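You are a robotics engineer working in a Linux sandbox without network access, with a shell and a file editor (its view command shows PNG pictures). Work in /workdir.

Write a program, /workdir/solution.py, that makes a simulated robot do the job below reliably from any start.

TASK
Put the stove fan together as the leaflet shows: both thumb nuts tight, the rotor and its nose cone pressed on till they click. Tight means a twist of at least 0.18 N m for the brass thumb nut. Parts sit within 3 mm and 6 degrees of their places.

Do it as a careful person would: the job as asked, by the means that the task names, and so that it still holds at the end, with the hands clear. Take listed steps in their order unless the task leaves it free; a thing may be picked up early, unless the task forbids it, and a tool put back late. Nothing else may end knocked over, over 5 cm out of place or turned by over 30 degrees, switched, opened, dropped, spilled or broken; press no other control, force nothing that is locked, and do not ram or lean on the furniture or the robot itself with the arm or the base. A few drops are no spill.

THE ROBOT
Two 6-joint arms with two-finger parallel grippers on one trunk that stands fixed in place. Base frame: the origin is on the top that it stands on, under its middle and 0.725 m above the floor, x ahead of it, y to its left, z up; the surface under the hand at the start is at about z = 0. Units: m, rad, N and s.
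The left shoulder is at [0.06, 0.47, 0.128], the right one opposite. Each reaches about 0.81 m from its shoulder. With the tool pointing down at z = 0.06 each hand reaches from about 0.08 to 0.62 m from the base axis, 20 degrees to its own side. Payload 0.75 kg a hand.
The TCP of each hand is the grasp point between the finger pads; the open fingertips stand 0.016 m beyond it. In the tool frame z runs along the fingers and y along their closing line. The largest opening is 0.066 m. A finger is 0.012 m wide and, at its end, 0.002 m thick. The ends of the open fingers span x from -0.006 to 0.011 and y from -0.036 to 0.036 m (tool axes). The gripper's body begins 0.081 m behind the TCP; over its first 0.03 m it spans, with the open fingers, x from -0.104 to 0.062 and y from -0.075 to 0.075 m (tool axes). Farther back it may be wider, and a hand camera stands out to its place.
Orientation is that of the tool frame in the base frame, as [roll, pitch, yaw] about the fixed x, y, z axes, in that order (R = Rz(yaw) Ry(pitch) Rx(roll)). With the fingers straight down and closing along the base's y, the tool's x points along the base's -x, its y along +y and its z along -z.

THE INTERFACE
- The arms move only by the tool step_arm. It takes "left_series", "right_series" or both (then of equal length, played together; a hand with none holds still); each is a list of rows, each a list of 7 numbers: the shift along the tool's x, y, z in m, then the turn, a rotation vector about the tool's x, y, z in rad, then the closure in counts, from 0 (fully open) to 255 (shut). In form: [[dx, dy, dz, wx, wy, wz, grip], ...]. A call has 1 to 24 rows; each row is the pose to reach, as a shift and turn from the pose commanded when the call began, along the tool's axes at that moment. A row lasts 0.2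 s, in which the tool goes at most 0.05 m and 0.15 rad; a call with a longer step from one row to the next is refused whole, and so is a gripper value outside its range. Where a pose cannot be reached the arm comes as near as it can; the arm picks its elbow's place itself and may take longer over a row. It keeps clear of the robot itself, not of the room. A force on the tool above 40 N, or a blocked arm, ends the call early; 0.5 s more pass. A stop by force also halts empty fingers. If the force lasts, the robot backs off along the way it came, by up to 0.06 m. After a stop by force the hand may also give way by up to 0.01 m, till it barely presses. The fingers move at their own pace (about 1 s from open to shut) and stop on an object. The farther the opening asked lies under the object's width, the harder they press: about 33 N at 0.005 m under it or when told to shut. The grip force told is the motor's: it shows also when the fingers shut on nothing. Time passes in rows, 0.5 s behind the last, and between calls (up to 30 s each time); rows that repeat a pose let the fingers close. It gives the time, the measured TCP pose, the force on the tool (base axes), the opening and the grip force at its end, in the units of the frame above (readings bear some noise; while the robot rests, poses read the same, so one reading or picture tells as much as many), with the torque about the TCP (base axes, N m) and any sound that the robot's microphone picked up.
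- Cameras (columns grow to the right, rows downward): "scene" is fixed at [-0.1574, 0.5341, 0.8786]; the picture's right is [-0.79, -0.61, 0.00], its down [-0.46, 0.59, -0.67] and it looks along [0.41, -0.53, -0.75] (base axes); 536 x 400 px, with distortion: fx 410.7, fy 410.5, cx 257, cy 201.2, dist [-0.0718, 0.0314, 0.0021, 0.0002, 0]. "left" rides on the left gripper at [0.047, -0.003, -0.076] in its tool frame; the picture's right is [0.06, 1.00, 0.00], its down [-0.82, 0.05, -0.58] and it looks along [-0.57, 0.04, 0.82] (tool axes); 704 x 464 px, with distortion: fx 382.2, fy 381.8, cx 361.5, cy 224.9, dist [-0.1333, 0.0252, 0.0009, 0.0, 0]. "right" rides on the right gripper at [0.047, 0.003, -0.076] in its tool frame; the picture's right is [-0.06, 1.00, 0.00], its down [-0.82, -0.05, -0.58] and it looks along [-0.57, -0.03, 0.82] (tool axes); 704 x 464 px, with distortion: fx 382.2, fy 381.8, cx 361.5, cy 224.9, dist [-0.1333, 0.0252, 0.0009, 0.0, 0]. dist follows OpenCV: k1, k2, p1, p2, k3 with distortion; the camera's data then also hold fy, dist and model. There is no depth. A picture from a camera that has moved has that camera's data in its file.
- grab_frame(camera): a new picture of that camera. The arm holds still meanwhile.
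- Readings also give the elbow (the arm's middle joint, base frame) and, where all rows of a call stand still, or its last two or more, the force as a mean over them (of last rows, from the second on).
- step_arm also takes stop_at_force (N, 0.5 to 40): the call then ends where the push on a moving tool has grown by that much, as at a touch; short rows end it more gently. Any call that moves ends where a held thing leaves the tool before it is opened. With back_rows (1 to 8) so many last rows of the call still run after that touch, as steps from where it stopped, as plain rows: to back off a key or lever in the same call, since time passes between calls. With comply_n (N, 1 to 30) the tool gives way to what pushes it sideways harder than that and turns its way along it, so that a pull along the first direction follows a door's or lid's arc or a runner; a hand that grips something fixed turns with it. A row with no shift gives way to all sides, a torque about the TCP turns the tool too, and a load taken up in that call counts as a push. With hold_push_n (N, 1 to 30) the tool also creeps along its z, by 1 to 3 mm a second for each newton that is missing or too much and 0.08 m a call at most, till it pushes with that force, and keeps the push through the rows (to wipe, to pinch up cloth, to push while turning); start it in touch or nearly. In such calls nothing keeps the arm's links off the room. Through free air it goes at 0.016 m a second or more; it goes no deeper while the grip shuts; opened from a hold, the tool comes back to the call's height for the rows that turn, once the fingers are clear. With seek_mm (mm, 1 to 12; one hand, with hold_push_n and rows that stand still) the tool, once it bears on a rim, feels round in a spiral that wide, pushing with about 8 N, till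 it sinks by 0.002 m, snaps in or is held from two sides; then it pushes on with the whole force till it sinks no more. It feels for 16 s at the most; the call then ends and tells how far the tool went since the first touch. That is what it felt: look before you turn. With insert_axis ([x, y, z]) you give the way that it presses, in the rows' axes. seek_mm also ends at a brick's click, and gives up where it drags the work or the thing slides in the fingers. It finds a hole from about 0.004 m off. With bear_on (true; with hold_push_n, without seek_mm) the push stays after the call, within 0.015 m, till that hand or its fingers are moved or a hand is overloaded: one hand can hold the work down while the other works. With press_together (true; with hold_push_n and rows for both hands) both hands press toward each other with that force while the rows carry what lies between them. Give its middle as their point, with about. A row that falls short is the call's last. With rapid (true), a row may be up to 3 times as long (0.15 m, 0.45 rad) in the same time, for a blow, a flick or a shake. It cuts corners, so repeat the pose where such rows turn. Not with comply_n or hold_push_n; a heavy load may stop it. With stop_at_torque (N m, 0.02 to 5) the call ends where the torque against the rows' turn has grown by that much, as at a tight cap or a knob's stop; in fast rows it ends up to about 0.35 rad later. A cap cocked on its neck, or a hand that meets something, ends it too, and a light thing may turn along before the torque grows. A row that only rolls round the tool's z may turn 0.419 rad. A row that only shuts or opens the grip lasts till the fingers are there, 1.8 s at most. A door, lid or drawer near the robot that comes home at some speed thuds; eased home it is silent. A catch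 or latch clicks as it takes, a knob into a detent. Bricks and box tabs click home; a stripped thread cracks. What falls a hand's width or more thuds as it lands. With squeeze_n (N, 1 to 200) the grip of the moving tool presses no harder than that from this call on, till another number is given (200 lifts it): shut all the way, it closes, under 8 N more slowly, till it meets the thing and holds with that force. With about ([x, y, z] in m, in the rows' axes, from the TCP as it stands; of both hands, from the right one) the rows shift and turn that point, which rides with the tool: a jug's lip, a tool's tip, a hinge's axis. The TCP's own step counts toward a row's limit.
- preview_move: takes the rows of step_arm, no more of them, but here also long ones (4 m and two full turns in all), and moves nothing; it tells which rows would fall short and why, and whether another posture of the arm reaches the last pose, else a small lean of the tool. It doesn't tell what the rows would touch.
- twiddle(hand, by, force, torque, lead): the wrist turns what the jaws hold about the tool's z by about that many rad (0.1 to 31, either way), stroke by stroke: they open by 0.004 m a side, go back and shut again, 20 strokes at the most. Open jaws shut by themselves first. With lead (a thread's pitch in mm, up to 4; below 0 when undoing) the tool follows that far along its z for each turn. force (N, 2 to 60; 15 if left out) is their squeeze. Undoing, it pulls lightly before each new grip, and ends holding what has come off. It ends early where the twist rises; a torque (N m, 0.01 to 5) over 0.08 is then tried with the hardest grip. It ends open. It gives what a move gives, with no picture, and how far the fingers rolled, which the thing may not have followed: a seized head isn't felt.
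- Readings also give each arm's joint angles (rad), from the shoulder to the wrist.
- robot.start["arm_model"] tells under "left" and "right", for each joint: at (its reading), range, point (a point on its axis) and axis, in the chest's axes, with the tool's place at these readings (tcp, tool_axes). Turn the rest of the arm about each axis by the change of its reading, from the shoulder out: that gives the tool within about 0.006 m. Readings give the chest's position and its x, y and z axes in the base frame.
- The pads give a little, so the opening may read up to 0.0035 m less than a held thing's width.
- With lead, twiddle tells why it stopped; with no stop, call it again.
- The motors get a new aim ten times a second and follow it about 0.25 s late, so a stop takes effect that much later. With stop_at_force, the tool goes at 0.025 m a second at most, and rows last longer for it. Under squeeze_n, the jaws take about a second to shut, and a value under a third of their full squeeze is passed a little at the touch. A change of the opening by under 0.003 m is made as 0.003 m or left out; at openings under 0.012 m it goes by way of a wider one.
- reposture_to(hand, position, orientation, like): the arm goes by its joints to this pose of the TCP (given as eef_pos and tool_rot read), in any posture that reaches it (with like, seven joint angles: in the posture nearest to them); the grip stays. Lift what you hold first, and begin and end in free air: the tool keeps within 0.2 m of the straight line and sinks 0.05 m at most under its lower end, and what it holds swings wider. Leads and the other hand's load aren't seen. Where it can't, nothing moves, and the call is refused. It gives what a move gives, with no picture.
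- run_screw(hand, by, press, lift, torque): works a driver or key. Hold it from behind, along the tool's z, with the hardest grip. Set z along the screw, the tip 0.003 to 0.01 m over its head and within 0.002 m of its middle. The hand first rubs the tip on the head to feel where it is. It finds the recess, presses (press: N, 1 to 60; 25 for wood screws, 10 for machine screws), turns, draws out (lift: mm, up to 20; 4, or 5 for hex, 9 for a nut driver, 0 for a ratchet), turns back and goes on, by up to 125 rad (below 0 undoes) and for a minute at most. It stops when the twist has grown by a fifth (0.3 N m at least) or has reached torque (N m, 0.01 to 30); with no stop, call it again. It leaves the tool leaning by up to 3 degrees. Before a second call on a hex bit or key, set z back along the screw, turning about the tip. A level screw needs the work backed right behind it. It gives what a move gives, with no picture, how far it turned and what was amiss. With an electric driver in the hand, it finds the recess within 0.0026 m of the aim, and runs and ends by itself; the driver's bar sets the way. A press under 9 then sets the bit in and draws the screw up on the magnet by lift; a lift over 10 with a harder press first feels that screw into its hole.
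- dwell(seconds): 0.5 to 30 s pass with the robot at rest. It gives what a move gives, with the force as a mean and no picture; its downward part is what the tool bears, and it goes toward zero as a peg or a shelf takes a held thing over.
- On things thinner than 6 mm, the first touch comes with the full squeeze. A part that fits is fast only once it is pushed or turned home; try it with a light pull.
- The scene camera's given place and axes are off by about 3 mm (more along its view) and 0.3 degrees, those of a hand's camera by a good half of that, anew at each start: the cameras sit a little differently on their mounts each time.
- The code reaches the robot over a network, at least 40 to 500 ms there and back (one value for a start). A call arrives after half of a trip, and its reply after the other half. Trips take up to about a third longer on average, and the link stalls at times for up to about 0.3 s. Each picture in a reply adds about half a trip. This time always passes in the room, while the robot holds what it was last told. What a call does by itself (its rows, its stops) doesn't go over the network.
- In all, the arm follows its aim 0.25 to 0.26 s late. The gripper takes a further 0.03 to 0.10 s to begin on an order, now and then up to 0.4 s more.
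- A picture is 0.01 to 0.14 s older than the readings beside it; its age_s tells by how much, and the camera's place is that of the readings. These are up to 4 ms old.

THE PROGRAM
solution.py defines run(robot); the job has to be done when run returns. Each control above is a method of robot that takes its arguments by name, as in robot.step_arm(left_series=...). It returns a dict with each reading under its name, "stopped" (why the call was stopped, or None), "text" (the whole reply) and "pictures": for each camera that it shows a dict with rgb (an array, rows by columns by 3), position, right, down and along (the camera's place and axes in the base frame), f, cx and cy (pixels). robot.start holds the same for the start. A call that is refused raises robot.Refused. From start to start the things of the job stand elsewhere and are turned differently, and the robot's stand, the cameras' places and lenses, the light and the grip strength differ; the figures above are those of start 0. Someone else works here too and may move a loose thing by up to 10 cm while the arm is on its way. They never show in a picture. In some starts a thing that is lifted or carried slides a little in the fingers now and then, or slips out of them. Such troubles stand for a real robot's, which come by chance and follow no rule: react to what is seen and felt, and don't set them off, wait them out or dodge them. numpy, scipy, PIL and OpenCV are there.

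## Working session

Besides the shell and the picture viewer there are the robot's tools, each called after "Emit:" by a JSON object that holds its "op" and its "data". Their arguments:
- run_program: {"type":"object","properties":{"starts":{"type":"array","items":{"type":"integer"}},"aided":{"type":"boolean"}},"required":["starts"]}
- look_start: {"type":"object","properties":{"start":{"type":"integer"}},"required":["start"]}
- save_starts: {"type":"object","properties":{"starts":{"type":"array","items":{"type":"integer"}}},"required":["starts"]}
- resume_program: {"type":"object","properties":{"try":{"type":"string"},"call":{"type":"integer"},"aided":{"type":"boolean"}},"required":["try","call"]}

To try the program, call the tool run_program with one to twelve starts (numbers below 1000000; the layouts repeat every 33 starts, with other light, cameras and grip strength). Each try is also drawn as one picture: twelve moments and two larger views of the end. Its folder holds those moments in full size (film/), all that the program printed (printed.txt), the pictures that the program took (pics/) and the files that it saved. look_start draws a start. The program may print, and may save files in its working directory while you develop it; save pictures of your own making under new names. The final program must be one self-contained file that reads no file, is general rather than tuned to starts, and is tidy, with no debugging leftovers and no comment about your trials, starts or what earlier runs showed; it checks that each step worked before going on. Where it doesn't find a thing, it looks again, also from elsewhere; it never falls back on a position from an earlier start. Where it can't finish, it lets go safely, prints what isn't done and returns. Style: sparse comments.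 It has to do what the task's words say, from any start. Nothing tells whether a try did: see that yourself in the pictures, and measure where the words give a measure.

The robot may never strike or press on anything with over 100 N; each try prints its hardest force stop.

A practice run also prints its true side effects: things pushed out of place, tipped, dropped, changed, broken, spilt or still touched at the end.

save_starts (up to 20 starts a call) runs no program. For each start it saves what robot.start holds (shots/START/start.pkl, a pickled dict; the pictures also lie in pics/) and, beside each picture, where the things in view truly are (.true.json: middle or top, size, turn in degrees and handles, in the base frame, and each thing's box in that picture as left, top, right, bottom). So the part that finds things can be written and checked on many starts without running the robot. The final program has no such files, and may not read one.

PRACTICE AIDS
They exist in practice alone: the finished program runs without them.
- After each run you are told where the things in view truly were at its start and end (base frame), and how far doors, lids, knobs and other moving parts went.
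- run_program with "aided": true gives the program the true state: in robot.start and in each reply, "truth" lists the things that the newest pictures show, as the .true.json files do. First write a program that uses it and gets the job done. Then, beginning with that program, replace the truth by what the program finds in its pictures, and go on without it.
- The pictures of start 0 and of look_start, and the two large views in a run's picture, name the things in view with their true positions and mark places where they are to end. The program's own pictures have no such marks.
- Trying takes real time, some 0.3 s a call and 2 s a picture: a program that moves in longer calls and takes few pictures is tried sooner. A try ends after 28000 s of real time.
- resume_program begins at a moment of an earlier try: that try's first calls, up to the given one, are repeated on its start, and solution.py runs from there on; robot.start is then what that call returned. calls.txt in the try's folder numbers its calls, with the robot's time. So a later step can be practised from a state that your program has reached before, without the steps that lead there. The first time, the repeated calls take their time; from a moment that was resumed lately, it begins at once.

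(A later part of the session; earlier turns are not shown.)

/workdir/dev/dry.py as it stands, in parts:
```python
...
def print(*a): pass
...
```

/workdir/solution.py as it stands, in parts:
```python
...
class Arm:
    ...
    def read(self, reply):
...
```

```bash
cd /workdir; sed -n 60,450p src/d_arm.py
```

```text
def hand_spheres(width):
    """Spheres (x, y, z, radius) that cover the gripper, in the tool frame."""
    balls = [(x, y, -103, 22) for x in (-15, 15) for y in (-54, -18, 18, 54)]
    balls += [(x, y, z, 22) for x in (-82, -50, 41) for y in (-10, 10) for z in (-103, -135)]
    balls += [(0, 0, z, 42) for z in (-135, -170, -205)]
    for side in (-1, 1):
        for z, half, thick in ((13, 4, 2.5), (6, 5, 3), (-2, 6, 4), (-12, 8, 5.5), (-24, 10, 7.5), (-40, 13, 10), (-62, 18, 14)):
            balls += [(2 + s * half, side * (width / MM / 2 + thick), z, thick) for s in (-1, 0, 1)]
    return np.array(balls) * MM


@cache
def finger_shape(width):
    """Both fingers, this many mm apart, in the tool frame."""
    return Shape([np.vstack([box(-4, 8, s * width / 2, s * (width / 2 + 3), 15, 16),
                             box(-32, 32, s * width / 2, s * (width / 2 + 28), -60, -59)]) for s in (-1, 1)], step=500)


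class Arm:
    """One arm. Joint angles have the right arm's signs; poses are true poses as far as they are known."""

    trim, clicked, swaying = np.zeros(6), False, False
    shyness = 0.0  # more room that it leaves round its foot

    def __init__(self, robot, name, belief):
        start = robot.start
        self.robot, self.name = robot, name
        self.side = 1 if name == 'left' else -1
        self.signs = np.array([-self.side, 1, 1, -self.side, 1, -self.side])
        self.shoulder = shift(*np.add(start['arm_model'][name]['point'][1], start['chest position']))
        self.error = np.zeros(len(ARM_ERRORS))
        self.error[19:21] = 1e-3
        self.rows = belief.add(self, ARM_ERRORS)
        self.grip, self.load, self.held_width = 0, 0.0, 0.0
        self.held = self.hold = self.origin = self.command = self.mount = None
        self.read(start)

    def correct(self, change):
        self.error = self.error + change

    def read(self, reply):
        self.reply = reply
        self.width = reply[self.name + '_width']
        q = np.delete(reply[self.name + '_joint angles'], 2) * self.signs
        frames = [self.shoulder @ T for T in links(q)]
        S, at = screws(frames), frames[5][:3, 3]
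        J = S[:3] + np.cross(S[3:].T, at).T
        self.q = q + J.T @ np.linalg.solve(J @ J.T + 0.05 * np.eye(3), reply[self.name + '_eef_pos'] - at)

    def base(self):
        return self.shoulder @ twist(self.error[6:12])

    def bias(self, q):
        return self.error[:6] + self.error[18:24] * gravity(q, self.load) + self.error[24:]

    def tool(self, q=None):
        q = self.q if q is None else q
        return self.base() @ links(q + self.bias(q))[5]

    def lens(self):
        return self.mount @ twist(self.error[12:18])

    def eye(self):
        return self.tool() @ self.lens()

    def eye_jacobian(self):
        """How the camera moves in the base frame with each of the arm's errors."""
        S = screws([self.base() @ T for T in links(self.q + self.bias(self.q))])
        return np.hstack([S, adjoint(self.base()), adjoint(self.eye()), S * gravity(self.q, self.load), S])

    def reach(self, T, near=None):
        """Joint angles for the tool pose T, or None."""
        found = [q - self.bias(q) for q in postures(inv(self.base()) @ T)]
        found = [q for q in found if (q > LOWEST).all() and (q < HIGHEST).all()]
        if near is None:
            return min((q for q in found if abs(q[3]) < 1.9), key=lambda q: abs(q[3]), default=None)
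        return min((q for q in found if abs(q - near).max() < 1.5), key=lambda q: norm(q - near), default=None)

    def joints(self, T):
        q = self.reach(T, self.q)
        if q is None:
            raise Failed(f'the {self.name} arm cannot reach its goal')
        return q

    def spheres(self, q, width=None):
        """Centres (for one posture or many) and radii of spheres that cover the arm and what it holds."""
        frames = links(q + self.error[:6])
        hand = hand_spheres(self.width if width is None else width)
        if self.held:
            hand = np.vstack([hand, np.pad(apply(self.hold, self.held.shape.P[::7]), ((0, 0), (0, 1)))])
        forearm = np.linspace(0, 0.3, 7)[:, None] * UP
        centres = np.concatenate([apply(frames[2], forearm), apply(frames[5], hand[:, :3])], -2)
        return apply(self.base(), centres), np.r_[np.full(7, 0.04), hand[:, 3]]

    def keep_out(self, q):
        """Where KEEP_OUT lies for the true hand, since the robot guards its body by its own readings."""
        hand = self.tool(q)[:3, 3]
        outward = unit((hand - self.shoulder[:3, 3]) * [1, 1, 0])
        return shift(*hand - (self.shoulder @ links(q)[5])[:3, 3] + self.shyness * (outward + UP))

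    def aim(self, q, way):
        """The command at which the joints come to rest at q after moving this way (0: held still)."""
        torque = gravity(q, self.load)
        return q - DROOP - SOFT * torque + way * (STICK + STICK_LOAD * abs(torque))

    def jump(self, q):
        """Goes by the joints, through free air."""
        command = self.aim(q, np.sign(q - self.q) * (abs(q - self.q) > 0.01))
        T = self.shoulder @ links(command)[5]
        try:
            reply = self.robot.reposture_to(hand=self.name, position=T[:3, 3].tolist(),
                                            orientation=Rotation.from_matrix(T[:3, :3]).as_euler('xyz').tolist(),
                                            like=np.insert(command * self.signs, 2, 0).tolist())
        except self.robot.Refused:
            if self.command is None:
                self.command = self.q
            return self.send([command])
        self.finish(reply, command)
        self.swaying = True

    def listen(self, reply):
        self.clicked |= any('snap' in line or 'click' in line for line in reply['text'].splitlines() if 'heard' in line)
        return reply

    def finish(self, reply, command, may_stop=False):
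        self.read(self.listen(reply))
        barred = f'{self.name} hand out of reach' in reply['text']
        self.command, self.swaying = None if reply['stopped'] or barred else command, False
        DBG('lag', self)
        if self.held and self.width < self.held_width - 0.005:
            thing, self.held, self.load = self.held, None, 0.0
            thing.T = self.tool() @ self.hold
            raise Lost(thing, 'slipped out of the fingers')
        if barred:
            self.shyness = min(self.shyness + 0.006, 0.02)
            raise Failed(f'the {self.name} arm fell short of its goal')
        if reply['stopped'] and not may_stop:
            raise Failed(f"the {self.name} arm was stopped: {reply['stopped']}")

    def series(self, commands):
        back = inv(links(self.command)[5])
        return {self.name + '_series': [[*untwist(back @ links(c)[5]).tolist(), self.grip] for c in commands]}

    def send(self, commands):
        """Plays joint commands, one a row, with rows added where a step is long."""
        if self.command is None:
            self.jump(self.q)
        path = []
        for before, after in zip([self.command] + commands, commands):
            step = abs(after - before)
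            n = int(max(step.sum() / 0.14, step @ [0.75, 0.8, 0.5, 0.2, 0.2, 0] / 0.045)) + 1
            path += list(np.linspace(before, after, n + 1)[1:])
        for k in range(0, len(path), 24):
            self.finish(self.robot.step_arm(**self.series(path[k:k + 24])), path[k:k + 24][-1])

    def follow(self, path, relax=True):
        """Moves through joint angles, leaning each command against its joint's friction."""
        path = np.array([self.q] + list(path))
        moving = np.ptp(path, axis=0) > 0.003
        ways = np.sign(np.diff(path, axis=0)) * moving
        commands = [self.aim(self.q, 0.7 * ways[0])] + [self.aim(q, way) for q, way in zip(path[1:], ways)]
        self.send(commands + [commands[-1]] + [self.aim(path[-1], 0.5 * ways[-1])] * relax)

    def glide(self, q):
        """Goes by the joints, gently."""
        self.follow(np.linspace(self.q, q, 2 + int(abs((q - self.q) / [1, 1, 1, 2, 2, 3]).max() / 0.04))[1:])

    def line(self, goal, step=0.008, start=None):
        """Moves the tool along a straight line."""
        start = self.tool() if start is None else start
        span = untwist(inv(start) @ goal)
        n = int(max(norm(span[:3]), 0.1 * norm(span[3:])) / step) + 1
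        self.follow([self.joints(between(start, goal, (k + 1) / n)) for k in range(n)])

    def roll(self, angle, step=0.4, **options):
        """Turns the wrist alone. Returns whether it was stopped."""
        n = int(abs(angle) / step) + 1
        rows = [[0, 0, 0, 0, 0, angle * min(k + 1, n) / n, self.grip] for k in range(n + 1)]
        self.finish(self.robot.step_arm(**{self.name + '_series': rows}, **options), self.command + angle * WRIST, bool(options))
        return bool(self.reply['stopped'])

    def pressing(self, force, torque=(0, 0, 0), q=None):
        """The command with which the tool bears on something with this force and torque."""
        q = self.q if q is None else q
        give = np.r_[force, torque] @ self.point_jacobian(q, PADS) / GAINS
        return self.aim(q, np.clip(give / STICK, -0.5, 0.5)) + give

    def relax(self):
        self.send([self.aim(self.q, 0)] * 2)

    def ease(self):
        """Takes the shoulder's push off, without moving."""
        self.send([np.where(SHOULDER, np.minimum(self.aim(self.q, 0.7 * SHOULDER), self.still()), self.still())] * 2)

    def point_jacobian(self, q, point):
        """How a point of the tool moves and the tool turns with each joint."""
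        frames = [self.base() @ T for T in links(q + self.bias(q))]
        S = screws(frames)
        return np.vstack([S[:3] + np.cross(S[3:].T, apply(frames[5], point)).T, S[3:]])

    def hover(self, goal, point, rise):
        """The posture from which the shoulder alone lowers a point of the tool by `rise` to its goal."""
        q = self.joints(goal)
        return q + SHOULDER * rise / self.point_jacobian(q, point)[2, 1]

    def still(self):
        return self.aim(self.q, 0) if self.command is None else self.command

    def nudge(self, target, which):
        """Backs the chosen joints off and lands them anew, always from the same side."""
        way, goal = np.array([1, -1, -1, 1, 1, 1]), target - self.trim
        rows = ([self.aim(goal - way * 0.016, -way)] * 2
                + [self.aim(goal - way * back, way) for back in (0.012, 0.008, 0.004, 0, 0)] + [self.aim(goal, 0)])
        self.send([np.where(which, row, self.still()) for row in rows])
        self.trim = np.clip(self.trim + 0.4 * which * np.clip(self.q - target, -0.01, 0.01), -0.012, 0.012)

    def settle(self, goal, point, within, lean=0.02, least=0.002, level=False):
        """Brings a point of the tool in line with its goal, at least `least` short of it.

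        The rest of the way is down by the shoulder alone, or along the fingers if the hand is level."""
        ideal = self.joints(goal)
        J = self.point_jacobian(ideal, point)
        if level:
            J = np.kron(np.eye(2), goal[:3, :3].T) @ J
            short, retreat = -J[2], -np.linalg.inv(J)[:, 2]
        else:
            short, retreat = J[2], SHOULDER / J[2, 1]
            J = J - np.outer(J[:, 1], J[2]) / J[2, 1]
        for within in within + np.linspace(0, 0.03, 25) ** 2:
            off = self.q - ideal
            if abs(off).max() > 0.15:
                raise Failed(f'the {self.name} arm does not get to its goal')
            miss = J @ off
            DBG('settle', miss, off, short @ off)
            if norm(miss[:2]) < within and norm(miss[3:5]) < lean and abs(miss[5]) < 15 * within + level and short @ off > least:
                return
            change = -np.linalg.solve(J[[0, 1, 5], 3:], miss[[0, 1, 5]])
            target = self.q + np.r_[0, 0, 0, change]
            which = abs(target - self.q) > np.array([1, 1, 1, 2.5, 2.5, 10]) * within
            if short @ off < least:
                target, which = ideal + (least + 0.004) * retreat, retreat != 0
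            elif not which.any() or norm((miss + J[:, 3:] @ change)[3:5]) > lean:
                target, which = ideal, abs(off) > np.array([0.002, 0.005 if level else 9, 0.005, 0.003, 0.003, 0.01])
            self.nudge(target, which)

    def lower(self, height, point, push, free=0.0):
        """Lowers a point of the tool by the shoulder, past the free way with about `push` N. Returns what is left."""
        lever = -self.point_jacobian(self.q, point)[2, 1]
        give = 0.005 + push * lever / GAINS[1]
        command = np.where(SHOULDER, self.aim(self.q, SHOULDER), self.still())
        for _ in range(30):
            left = apply(self.tool(), point)[2] - height
            excess = command[1] - self.aim(self.q, SHOULDER)[1]
            DBG('lower', left, excess)
            if left < 0.001 or excess > give:
                break
            step, free = max(min(left / lever, give + 0.003 - excess + free / lever), 0.002), 0
            before, command = command, command + step * SHOULDER
            self.send(list(np.linspace(before, command, 2 + int(step / 0.005))[1:]) + [command])
        return left

    def descend(self, goal, rise, within, push):
        """Brings the open fingers down to their goal. Returns how far they stayed above it."""
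        for _ in range(3):
            self.line(self.tool(self.hover(goal, PADS, rise)))
            self.settle(goal, PADS, within, 0.025)
            left = self.lower(apply(goal, PADS)[2], PADS, push, rise)
            if left > -0.0018:
                break
        return left

    def set_fingers(self, width):
        self.grip = int(round(255 * np.clip(1 - width / OPEN, 0, 1)))
        self.send([self.still()] * 3)

    def photograph(self, belief):
        if self.swaying:
            self.finish(self.robot.dwell(seconds=0.5), self.command)
        picture = self.listen(self.robot.grab_frame(camera=self.name))['pictures'][self.name]
        axes = Rotation.from_matrix(np.c_[picture['right'], picture['down'], picture['along']]).as_matrix()
        camera = inv(self.shoulder) @ pose(axes, picture['position'])
        if self.mount is None:
            self.mount = inv(links(self.q)[5]) @ camera
        for _ in range(2):
            frames = links(self.q)
            S = adjoint(inv(frames[5])) @ screws(frames)
            miss = untwist(inv(frames[5]) @ camera @ inv(self.mount))
            self.q = self.q + np.linalg.solve(S.T @ S + 1e-3 * np.eye(6), S.T @ miss)
        view = View(picture)
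        view.arm, view.q = self, self.q
        view.mask_fingers(inv(self.lens()), self.width)
        self.recall(view, belief)
        return view

    def recall(self, view, belief):
        """Takes the arm as standing where it took this picture."""
        self.q = view.q
        self.error = np.r_[self.error[:24], np.zeros(6)]
        belief.reset(self.rows[24:], ARM_ERRORS[24:])


# ---------------------------------------------------------------- what is known

class Belief:
    """The joint covariance of the arms' errors and the things' poses."""

    def __init__(self):
        self.P, self.members = np.zeros((0, 0)), []

    def add(self, member, sigma):
        rows = len(self.P) + np.arange(len(sigma))
        self.P = np.pad(self.P, (0, len(sigma)))
        self.members.append(member)
        self.reset(rows, sigma)
        return rows

    def reset(self, rows, sigma):
        self.P[rows, :] = self.P[:, rows] = 0
        self.loosen(rows, sigma)

    def loosen(self, rows, sigma):
        self.P[rows, rows] += np.square(sigma)

    def save(self):
        return self.P.copy(), [(member, {k: v for k, v in vars(member).items() if k in ('T', 'error')})
                               for member in self.members]

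    def restore(self, saved):
        self.P, self.members = saved[0].copy(), [member for member, _ in saved[1]]
        for member, state in saved[1]:
            vars(member).update(state)

    def tie(self, thing, parent, sigma):
        """The thing's place now follows from its parent's, within sigma."""
        self.derive(thing, adjoint(inv(thing.T) @ parent.T), parent.rows, sigma)

    def leave(self, thing, arm, sigma):
        """The thing now stands on the table where this arm has left it, within sigma."""
        A = (adjoint(inv(thing.T)) @ arm.eye_jacobian()) * np.array([1, 1, 0, 0, 0, 1])[:, None]
        self.derive(thing, A, arm.rows, sigma)

    def derive(self, thing, A, rows, sigma):
        self.P[thing.rows] = A @ self.P[rows]
        self.P[:, thing.rows] = self.P[:, rows] @ A.T
        self.loosen(thing.rows, sigma)

    def shake(self, things, sigma):
        """These things may have moved together, by a twist of the first."""
        G = np.zeros((len(self.P), 6))
        for thing in things:
            G[thing.rows] = adjoint(inv(thing.T) @ things[0].T) * sigma
        self.P += G @ G.T

    def expect(self, arm, thing):
        """The thing's pose before the camera, its Jacobian and its covariance."""
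        H = np.zeros((6, len(self.P)))
        H[:, arm.rows] = -adjoint(inv(thing.T)) @ arm.eye_jacobian()
        H[:, thing.rows] = np.eye(6)
        return inv(arm.eye()) @ thing.T, H, H @ self.P @ H.T + np.diag(thing.roughness ** 2)

    def level(self, thing):
        """The thing is known to stand flat on the table."""
        H = np.eye(len(self.P))[thing.rows]
        spread, info = H @ self.P @ H.T + 1e-10 * np.eye(6), np.diag([0, 0, 1e8, 1e6, 1e6, 0])
        flat = shift(z=-thing.T[2, 3]) @ upright(thing.T)
        self.update(H, spread, np.linalg.solve(info + np.linalg.inv(spread), info @ untwist(inv(thing.T) @ flat)), info)

    def update(self, H, spread, offset, info):
        gain = self.P @ H.T
        change = gain @ np.linalg.solve(spread, offset)
        self.P -= gain @ info @ np.linalg.inv(np.eye(6) + spread @ info) @ gain.T
        self.P = (self.P + self.P.T) / 2
        for member in self.members:
            member.correct(change[member.rows])


class Thing:
    place, facing = None, 0.0  # where on the fan it goes
    run_down, tightened_to, borne = False, 0.0, 0.0  # of a nut
    clicked = False

    def __init__(self, kind, T, sigma, belief):
        self.kind, self.shape, self.T = kind, SHAPES[kind], T
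        self.rows = belief.add(self, sigma)
        self.roughness = np.repeat([0.15, 1.5], 3) * (0.02 if kind == 'leaflet' else 0.001)
        self.present, self.mounted = True, False

    def correct(self, change):
        self.T = self.T @ twist(change)
```

```bash
cd /workdir; cmp solution.py dev/final_v3.py && echo same; cat > dev/t25.py <<'E'
import glob,re,numpy as np
rows=[];low=[]
for run in sorted(glob.glob('/workdir/runs/03[1-5]*')):
    try: L=open(run+'/log.txt').read().splitlines()
    except OSError: continue
    cur=[];free=[];fin=[]
    for l in L:
        p=l.split()
        if len(p)>2 and p[1]=='wring': cur.append([float(x) for x in p[2:7]])
        if len(p)>2 and p[1]=='tight':
            a=np.array(cur); cur=[]
            if len(a)==0: continue
            t=a[:,1]
            k=next((i for i in range(len(t)) if t[i]>=130),len(t)+3)
            free+=list(t[2:max(k-3,2)])
            if p[2] not in('False','None') and t[-3:].max()>230:
                fin.append(t[-3:].mean())
                if t[-2:].min()<320: low.append((run[-12:],t[-7:].astype(int).tolist(),a[-7:,2].astype(int).tolist(),a[-3:,4].tolist()))
    if free: rows.append((np.mean(free),np.std(free),len(free),min(fin,default=np.nan)))
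r=np.array(rows); print(len(r),'free mean min/med/max',np.round(np.percentile(r[:,0],[0,50,100])),'sd',np.round(r[:,1].mean()))
print('final minus free',np.sort(np.round(r[:,3]-r[:,0])))
for x in low: print(x)
E
python dev/t25.py
```

```text
same
35 free mean min/med/max [36. 50. 64.] sd 25.0
final minus free [123. 126. 144. 164. 193. 209. 226. 238. 244. 254. 254. 260. 260. 263.
 265. 266. 266. 267. 269. 270. 271. 271. 271. 271. 273. 274. 275. 276.
 276. 277. 280. 281. 283. 284. 293.]
('s/031_start1', [40, 80, 80, 130, 130, 240, 160], [62, 62, 72, 135, 176, 156, 166], [23.0, 23.1, 23.1])
('s/031_start1', [300, 310, 370], [218, 280, 291], [23.1, 23.1, 23.6])
('/032_start16', [200, 270, 400], [187, 270, 312], [23.0, 23.0, 23.8])
('/032_start21', [270, 220, 280, 300, 290, 300, 310], [208, 218, 260, 280, 249, 280, 291], [23.1, 23.1, 23.4])
('/032_start21', [350, 300, 350], [280, 301, 270], [23.4, 23.4, 23.9])
('/032_start24', [250, 280, 430], [218, 249, 322], [23.0, 23.0, 23.7])
('/032_start28', [300, 260, 380], [218, 301, 322], [23.0, 23.0, 23.7])
('/033_start39', [210, 230, 340], [124, 187, 291], [23.1, 23.1, 23.7])
('/034_start36', [50, 40, 100, 200, 120, 320, 280], [41, 93, 114, 176, 145, 228, 197], [23.0, 23.2, 23.2])
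('/034_start59', [60, 90, 140, 170, 130, 280, 230], [104, 135, 135, 176, 156, 208, 176], [23.2, 23.3, 23.3])
('/034_start70', [30, 70, 80, 140, 120, 240, 210], [83, 31, 93, 145, 114, 218, 187], [23.0, 23.0, 23.0])
('/035_start33', [190, 300, 390, 290], [166, 301, 364, 260], [23.2, 23.5, 23.8])
('/035_start61', [190, 260, 380], [187, 228, 249], [23.2, 23.2, 23.5])
('/035_start63', [40, 90, 70, 160, 100, 280, 190], [83, 83, 83, 135, 135, 208, 156], [23.2, 23.2, 23.2])
```

```bash
cd /workdir; python3 dev/lint.py solution.py; cmp solution.py runs/042_start4021/solution.py && echo "identical to the file that ran"; grep -n -E 'DBG|open\(|pickle|imread|imwrite|truth|np\.(load|save)|sleep|TODO' solution.py; echo ---; sed -n 1,22p solution.py; echo ---; grep -n 'print(' solution.py; echo ---; grep -n -o -E '#.*' solution.py | grep -v -- '------' | cut -c1-150
```

```text
attr never read tightened_to 1933
2155 lines; longest 130 ; over 130: []
[]
identical to the file that ran
---
"""Puts the stove fan together with two arms, guided by the hand cameras.

Solid models of the parts are fitted to the edges in the pictures. One Kalman filter
takes these fits and learns both where the parts are and how far each arm's readings are off.
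"""
from collections import Counter
from functools import cache
from itertools import product

import cv2
import numpy as np
from scipy.spatial import ConvexHull
from scipy.spatial.distance import cdist
from scipy.spatial.transform import Rotation

MM = 0.001
PI = np.pi
UP = np.array([0.0, 0.0, 1.0])
DOWN = np.diag([-1.0, 1.0, -1.0])
WHITE = np.float32(65535)
FAR = 90  # widest search for an outline, in pixels

---
2124:                print(f'Trouble while {name}: {trouble}')
2138:                    print(f'Trouble while taking the {arm.name} hand away: {trouble}')
2154:    print(job.report())
---
21:# widest search for an outline, in pixels
284:# How a fallen part may lie: its turn about its own axis, then its turn about y, and the height of its core.
294:# round the arms' feet
465:# rad per N m of gravity
467:# half the friction band
469:# N m per rad
473:# joint offsets
474:# base
475:# camera
476:# sag under gravity
477:# encoder rounding
541:# more room that it leaves round its foot
893:# where on the fan it goes
894:# of a nut
910:# kind: colour, radius of its patch of colour, turns that look alike (0: all)
918:# of a part in its seat
927:# sinks with each search in vain
1207:# Lookouts of an arm: distance and bearing from its shoulder, pitch and roll of the hand, height.
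1213:# kind: height of the fingertips on it, its width there, turns of the hand (None: any), mass, room for the fingers on the fan
1221:# kept from the joints' limits in plans
1222:# leans of the hand over the table
1229:# how freely the hands choose among ways to grip
1408:# its round hub may also roll between the pads
1635:# kind: height of its seat on the stand, height at which it must find its way in, turns that fit,
1636:# height at which it hovers, height below which it is in
1643:# half the length of each
1644:# at the wrist's motor, whose own friction takes about 0.05 N m of it
1645:# length of the pin that each goes on
1647:# of a part that has just been let go
1648:# of the fan between the hands
1650:# of the studs' thread, per rad
1652:# left under a nut that is run down
1653:# of a thumb nut
1749:# a held motor seems to lie nearer the camera than it does
1918:# the nut prises the jaws apart
```

View /workdir/runs/042_start4021/film.png

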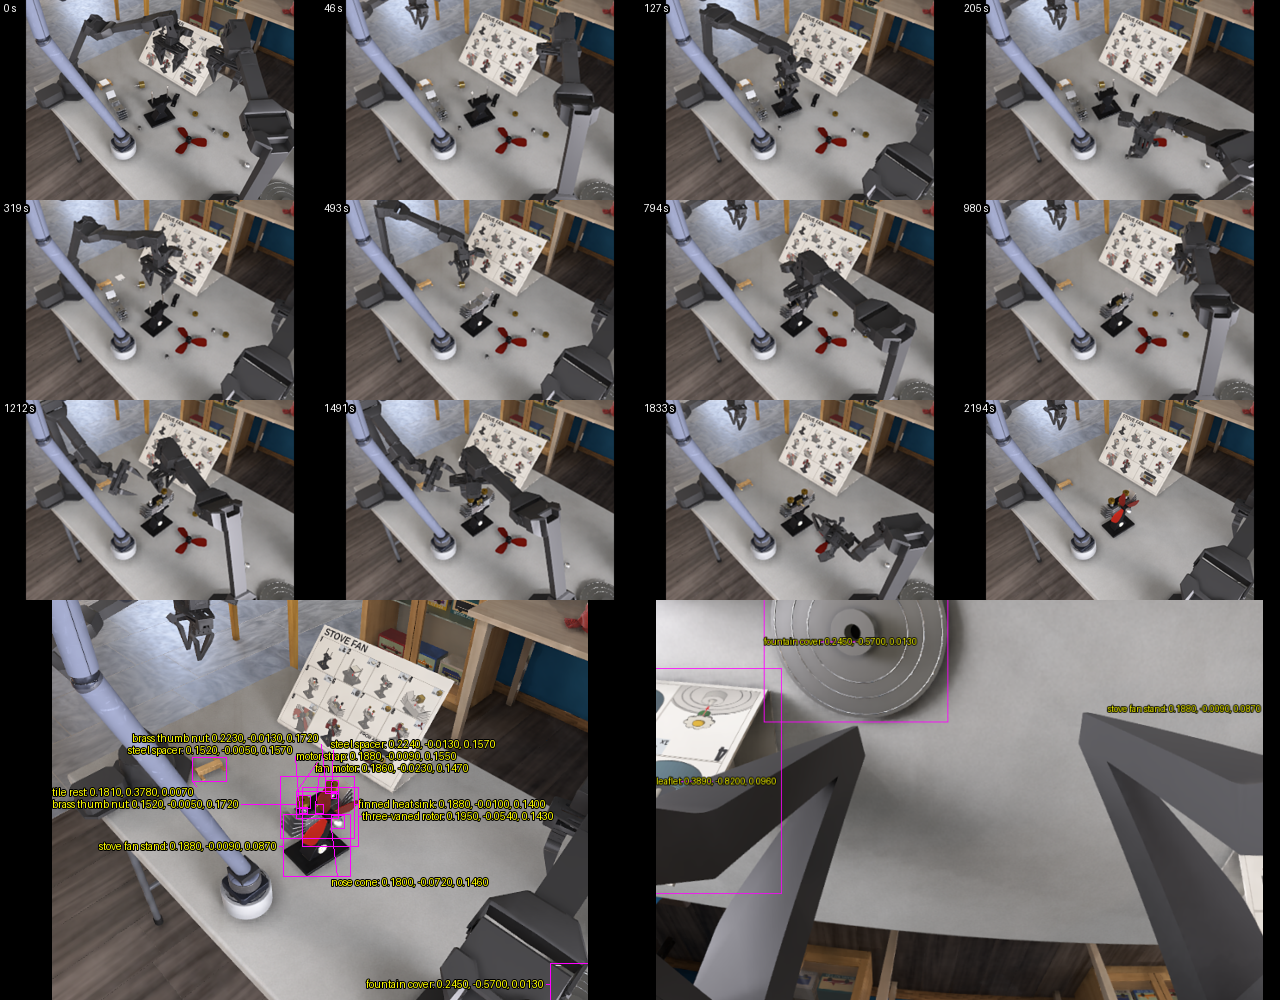

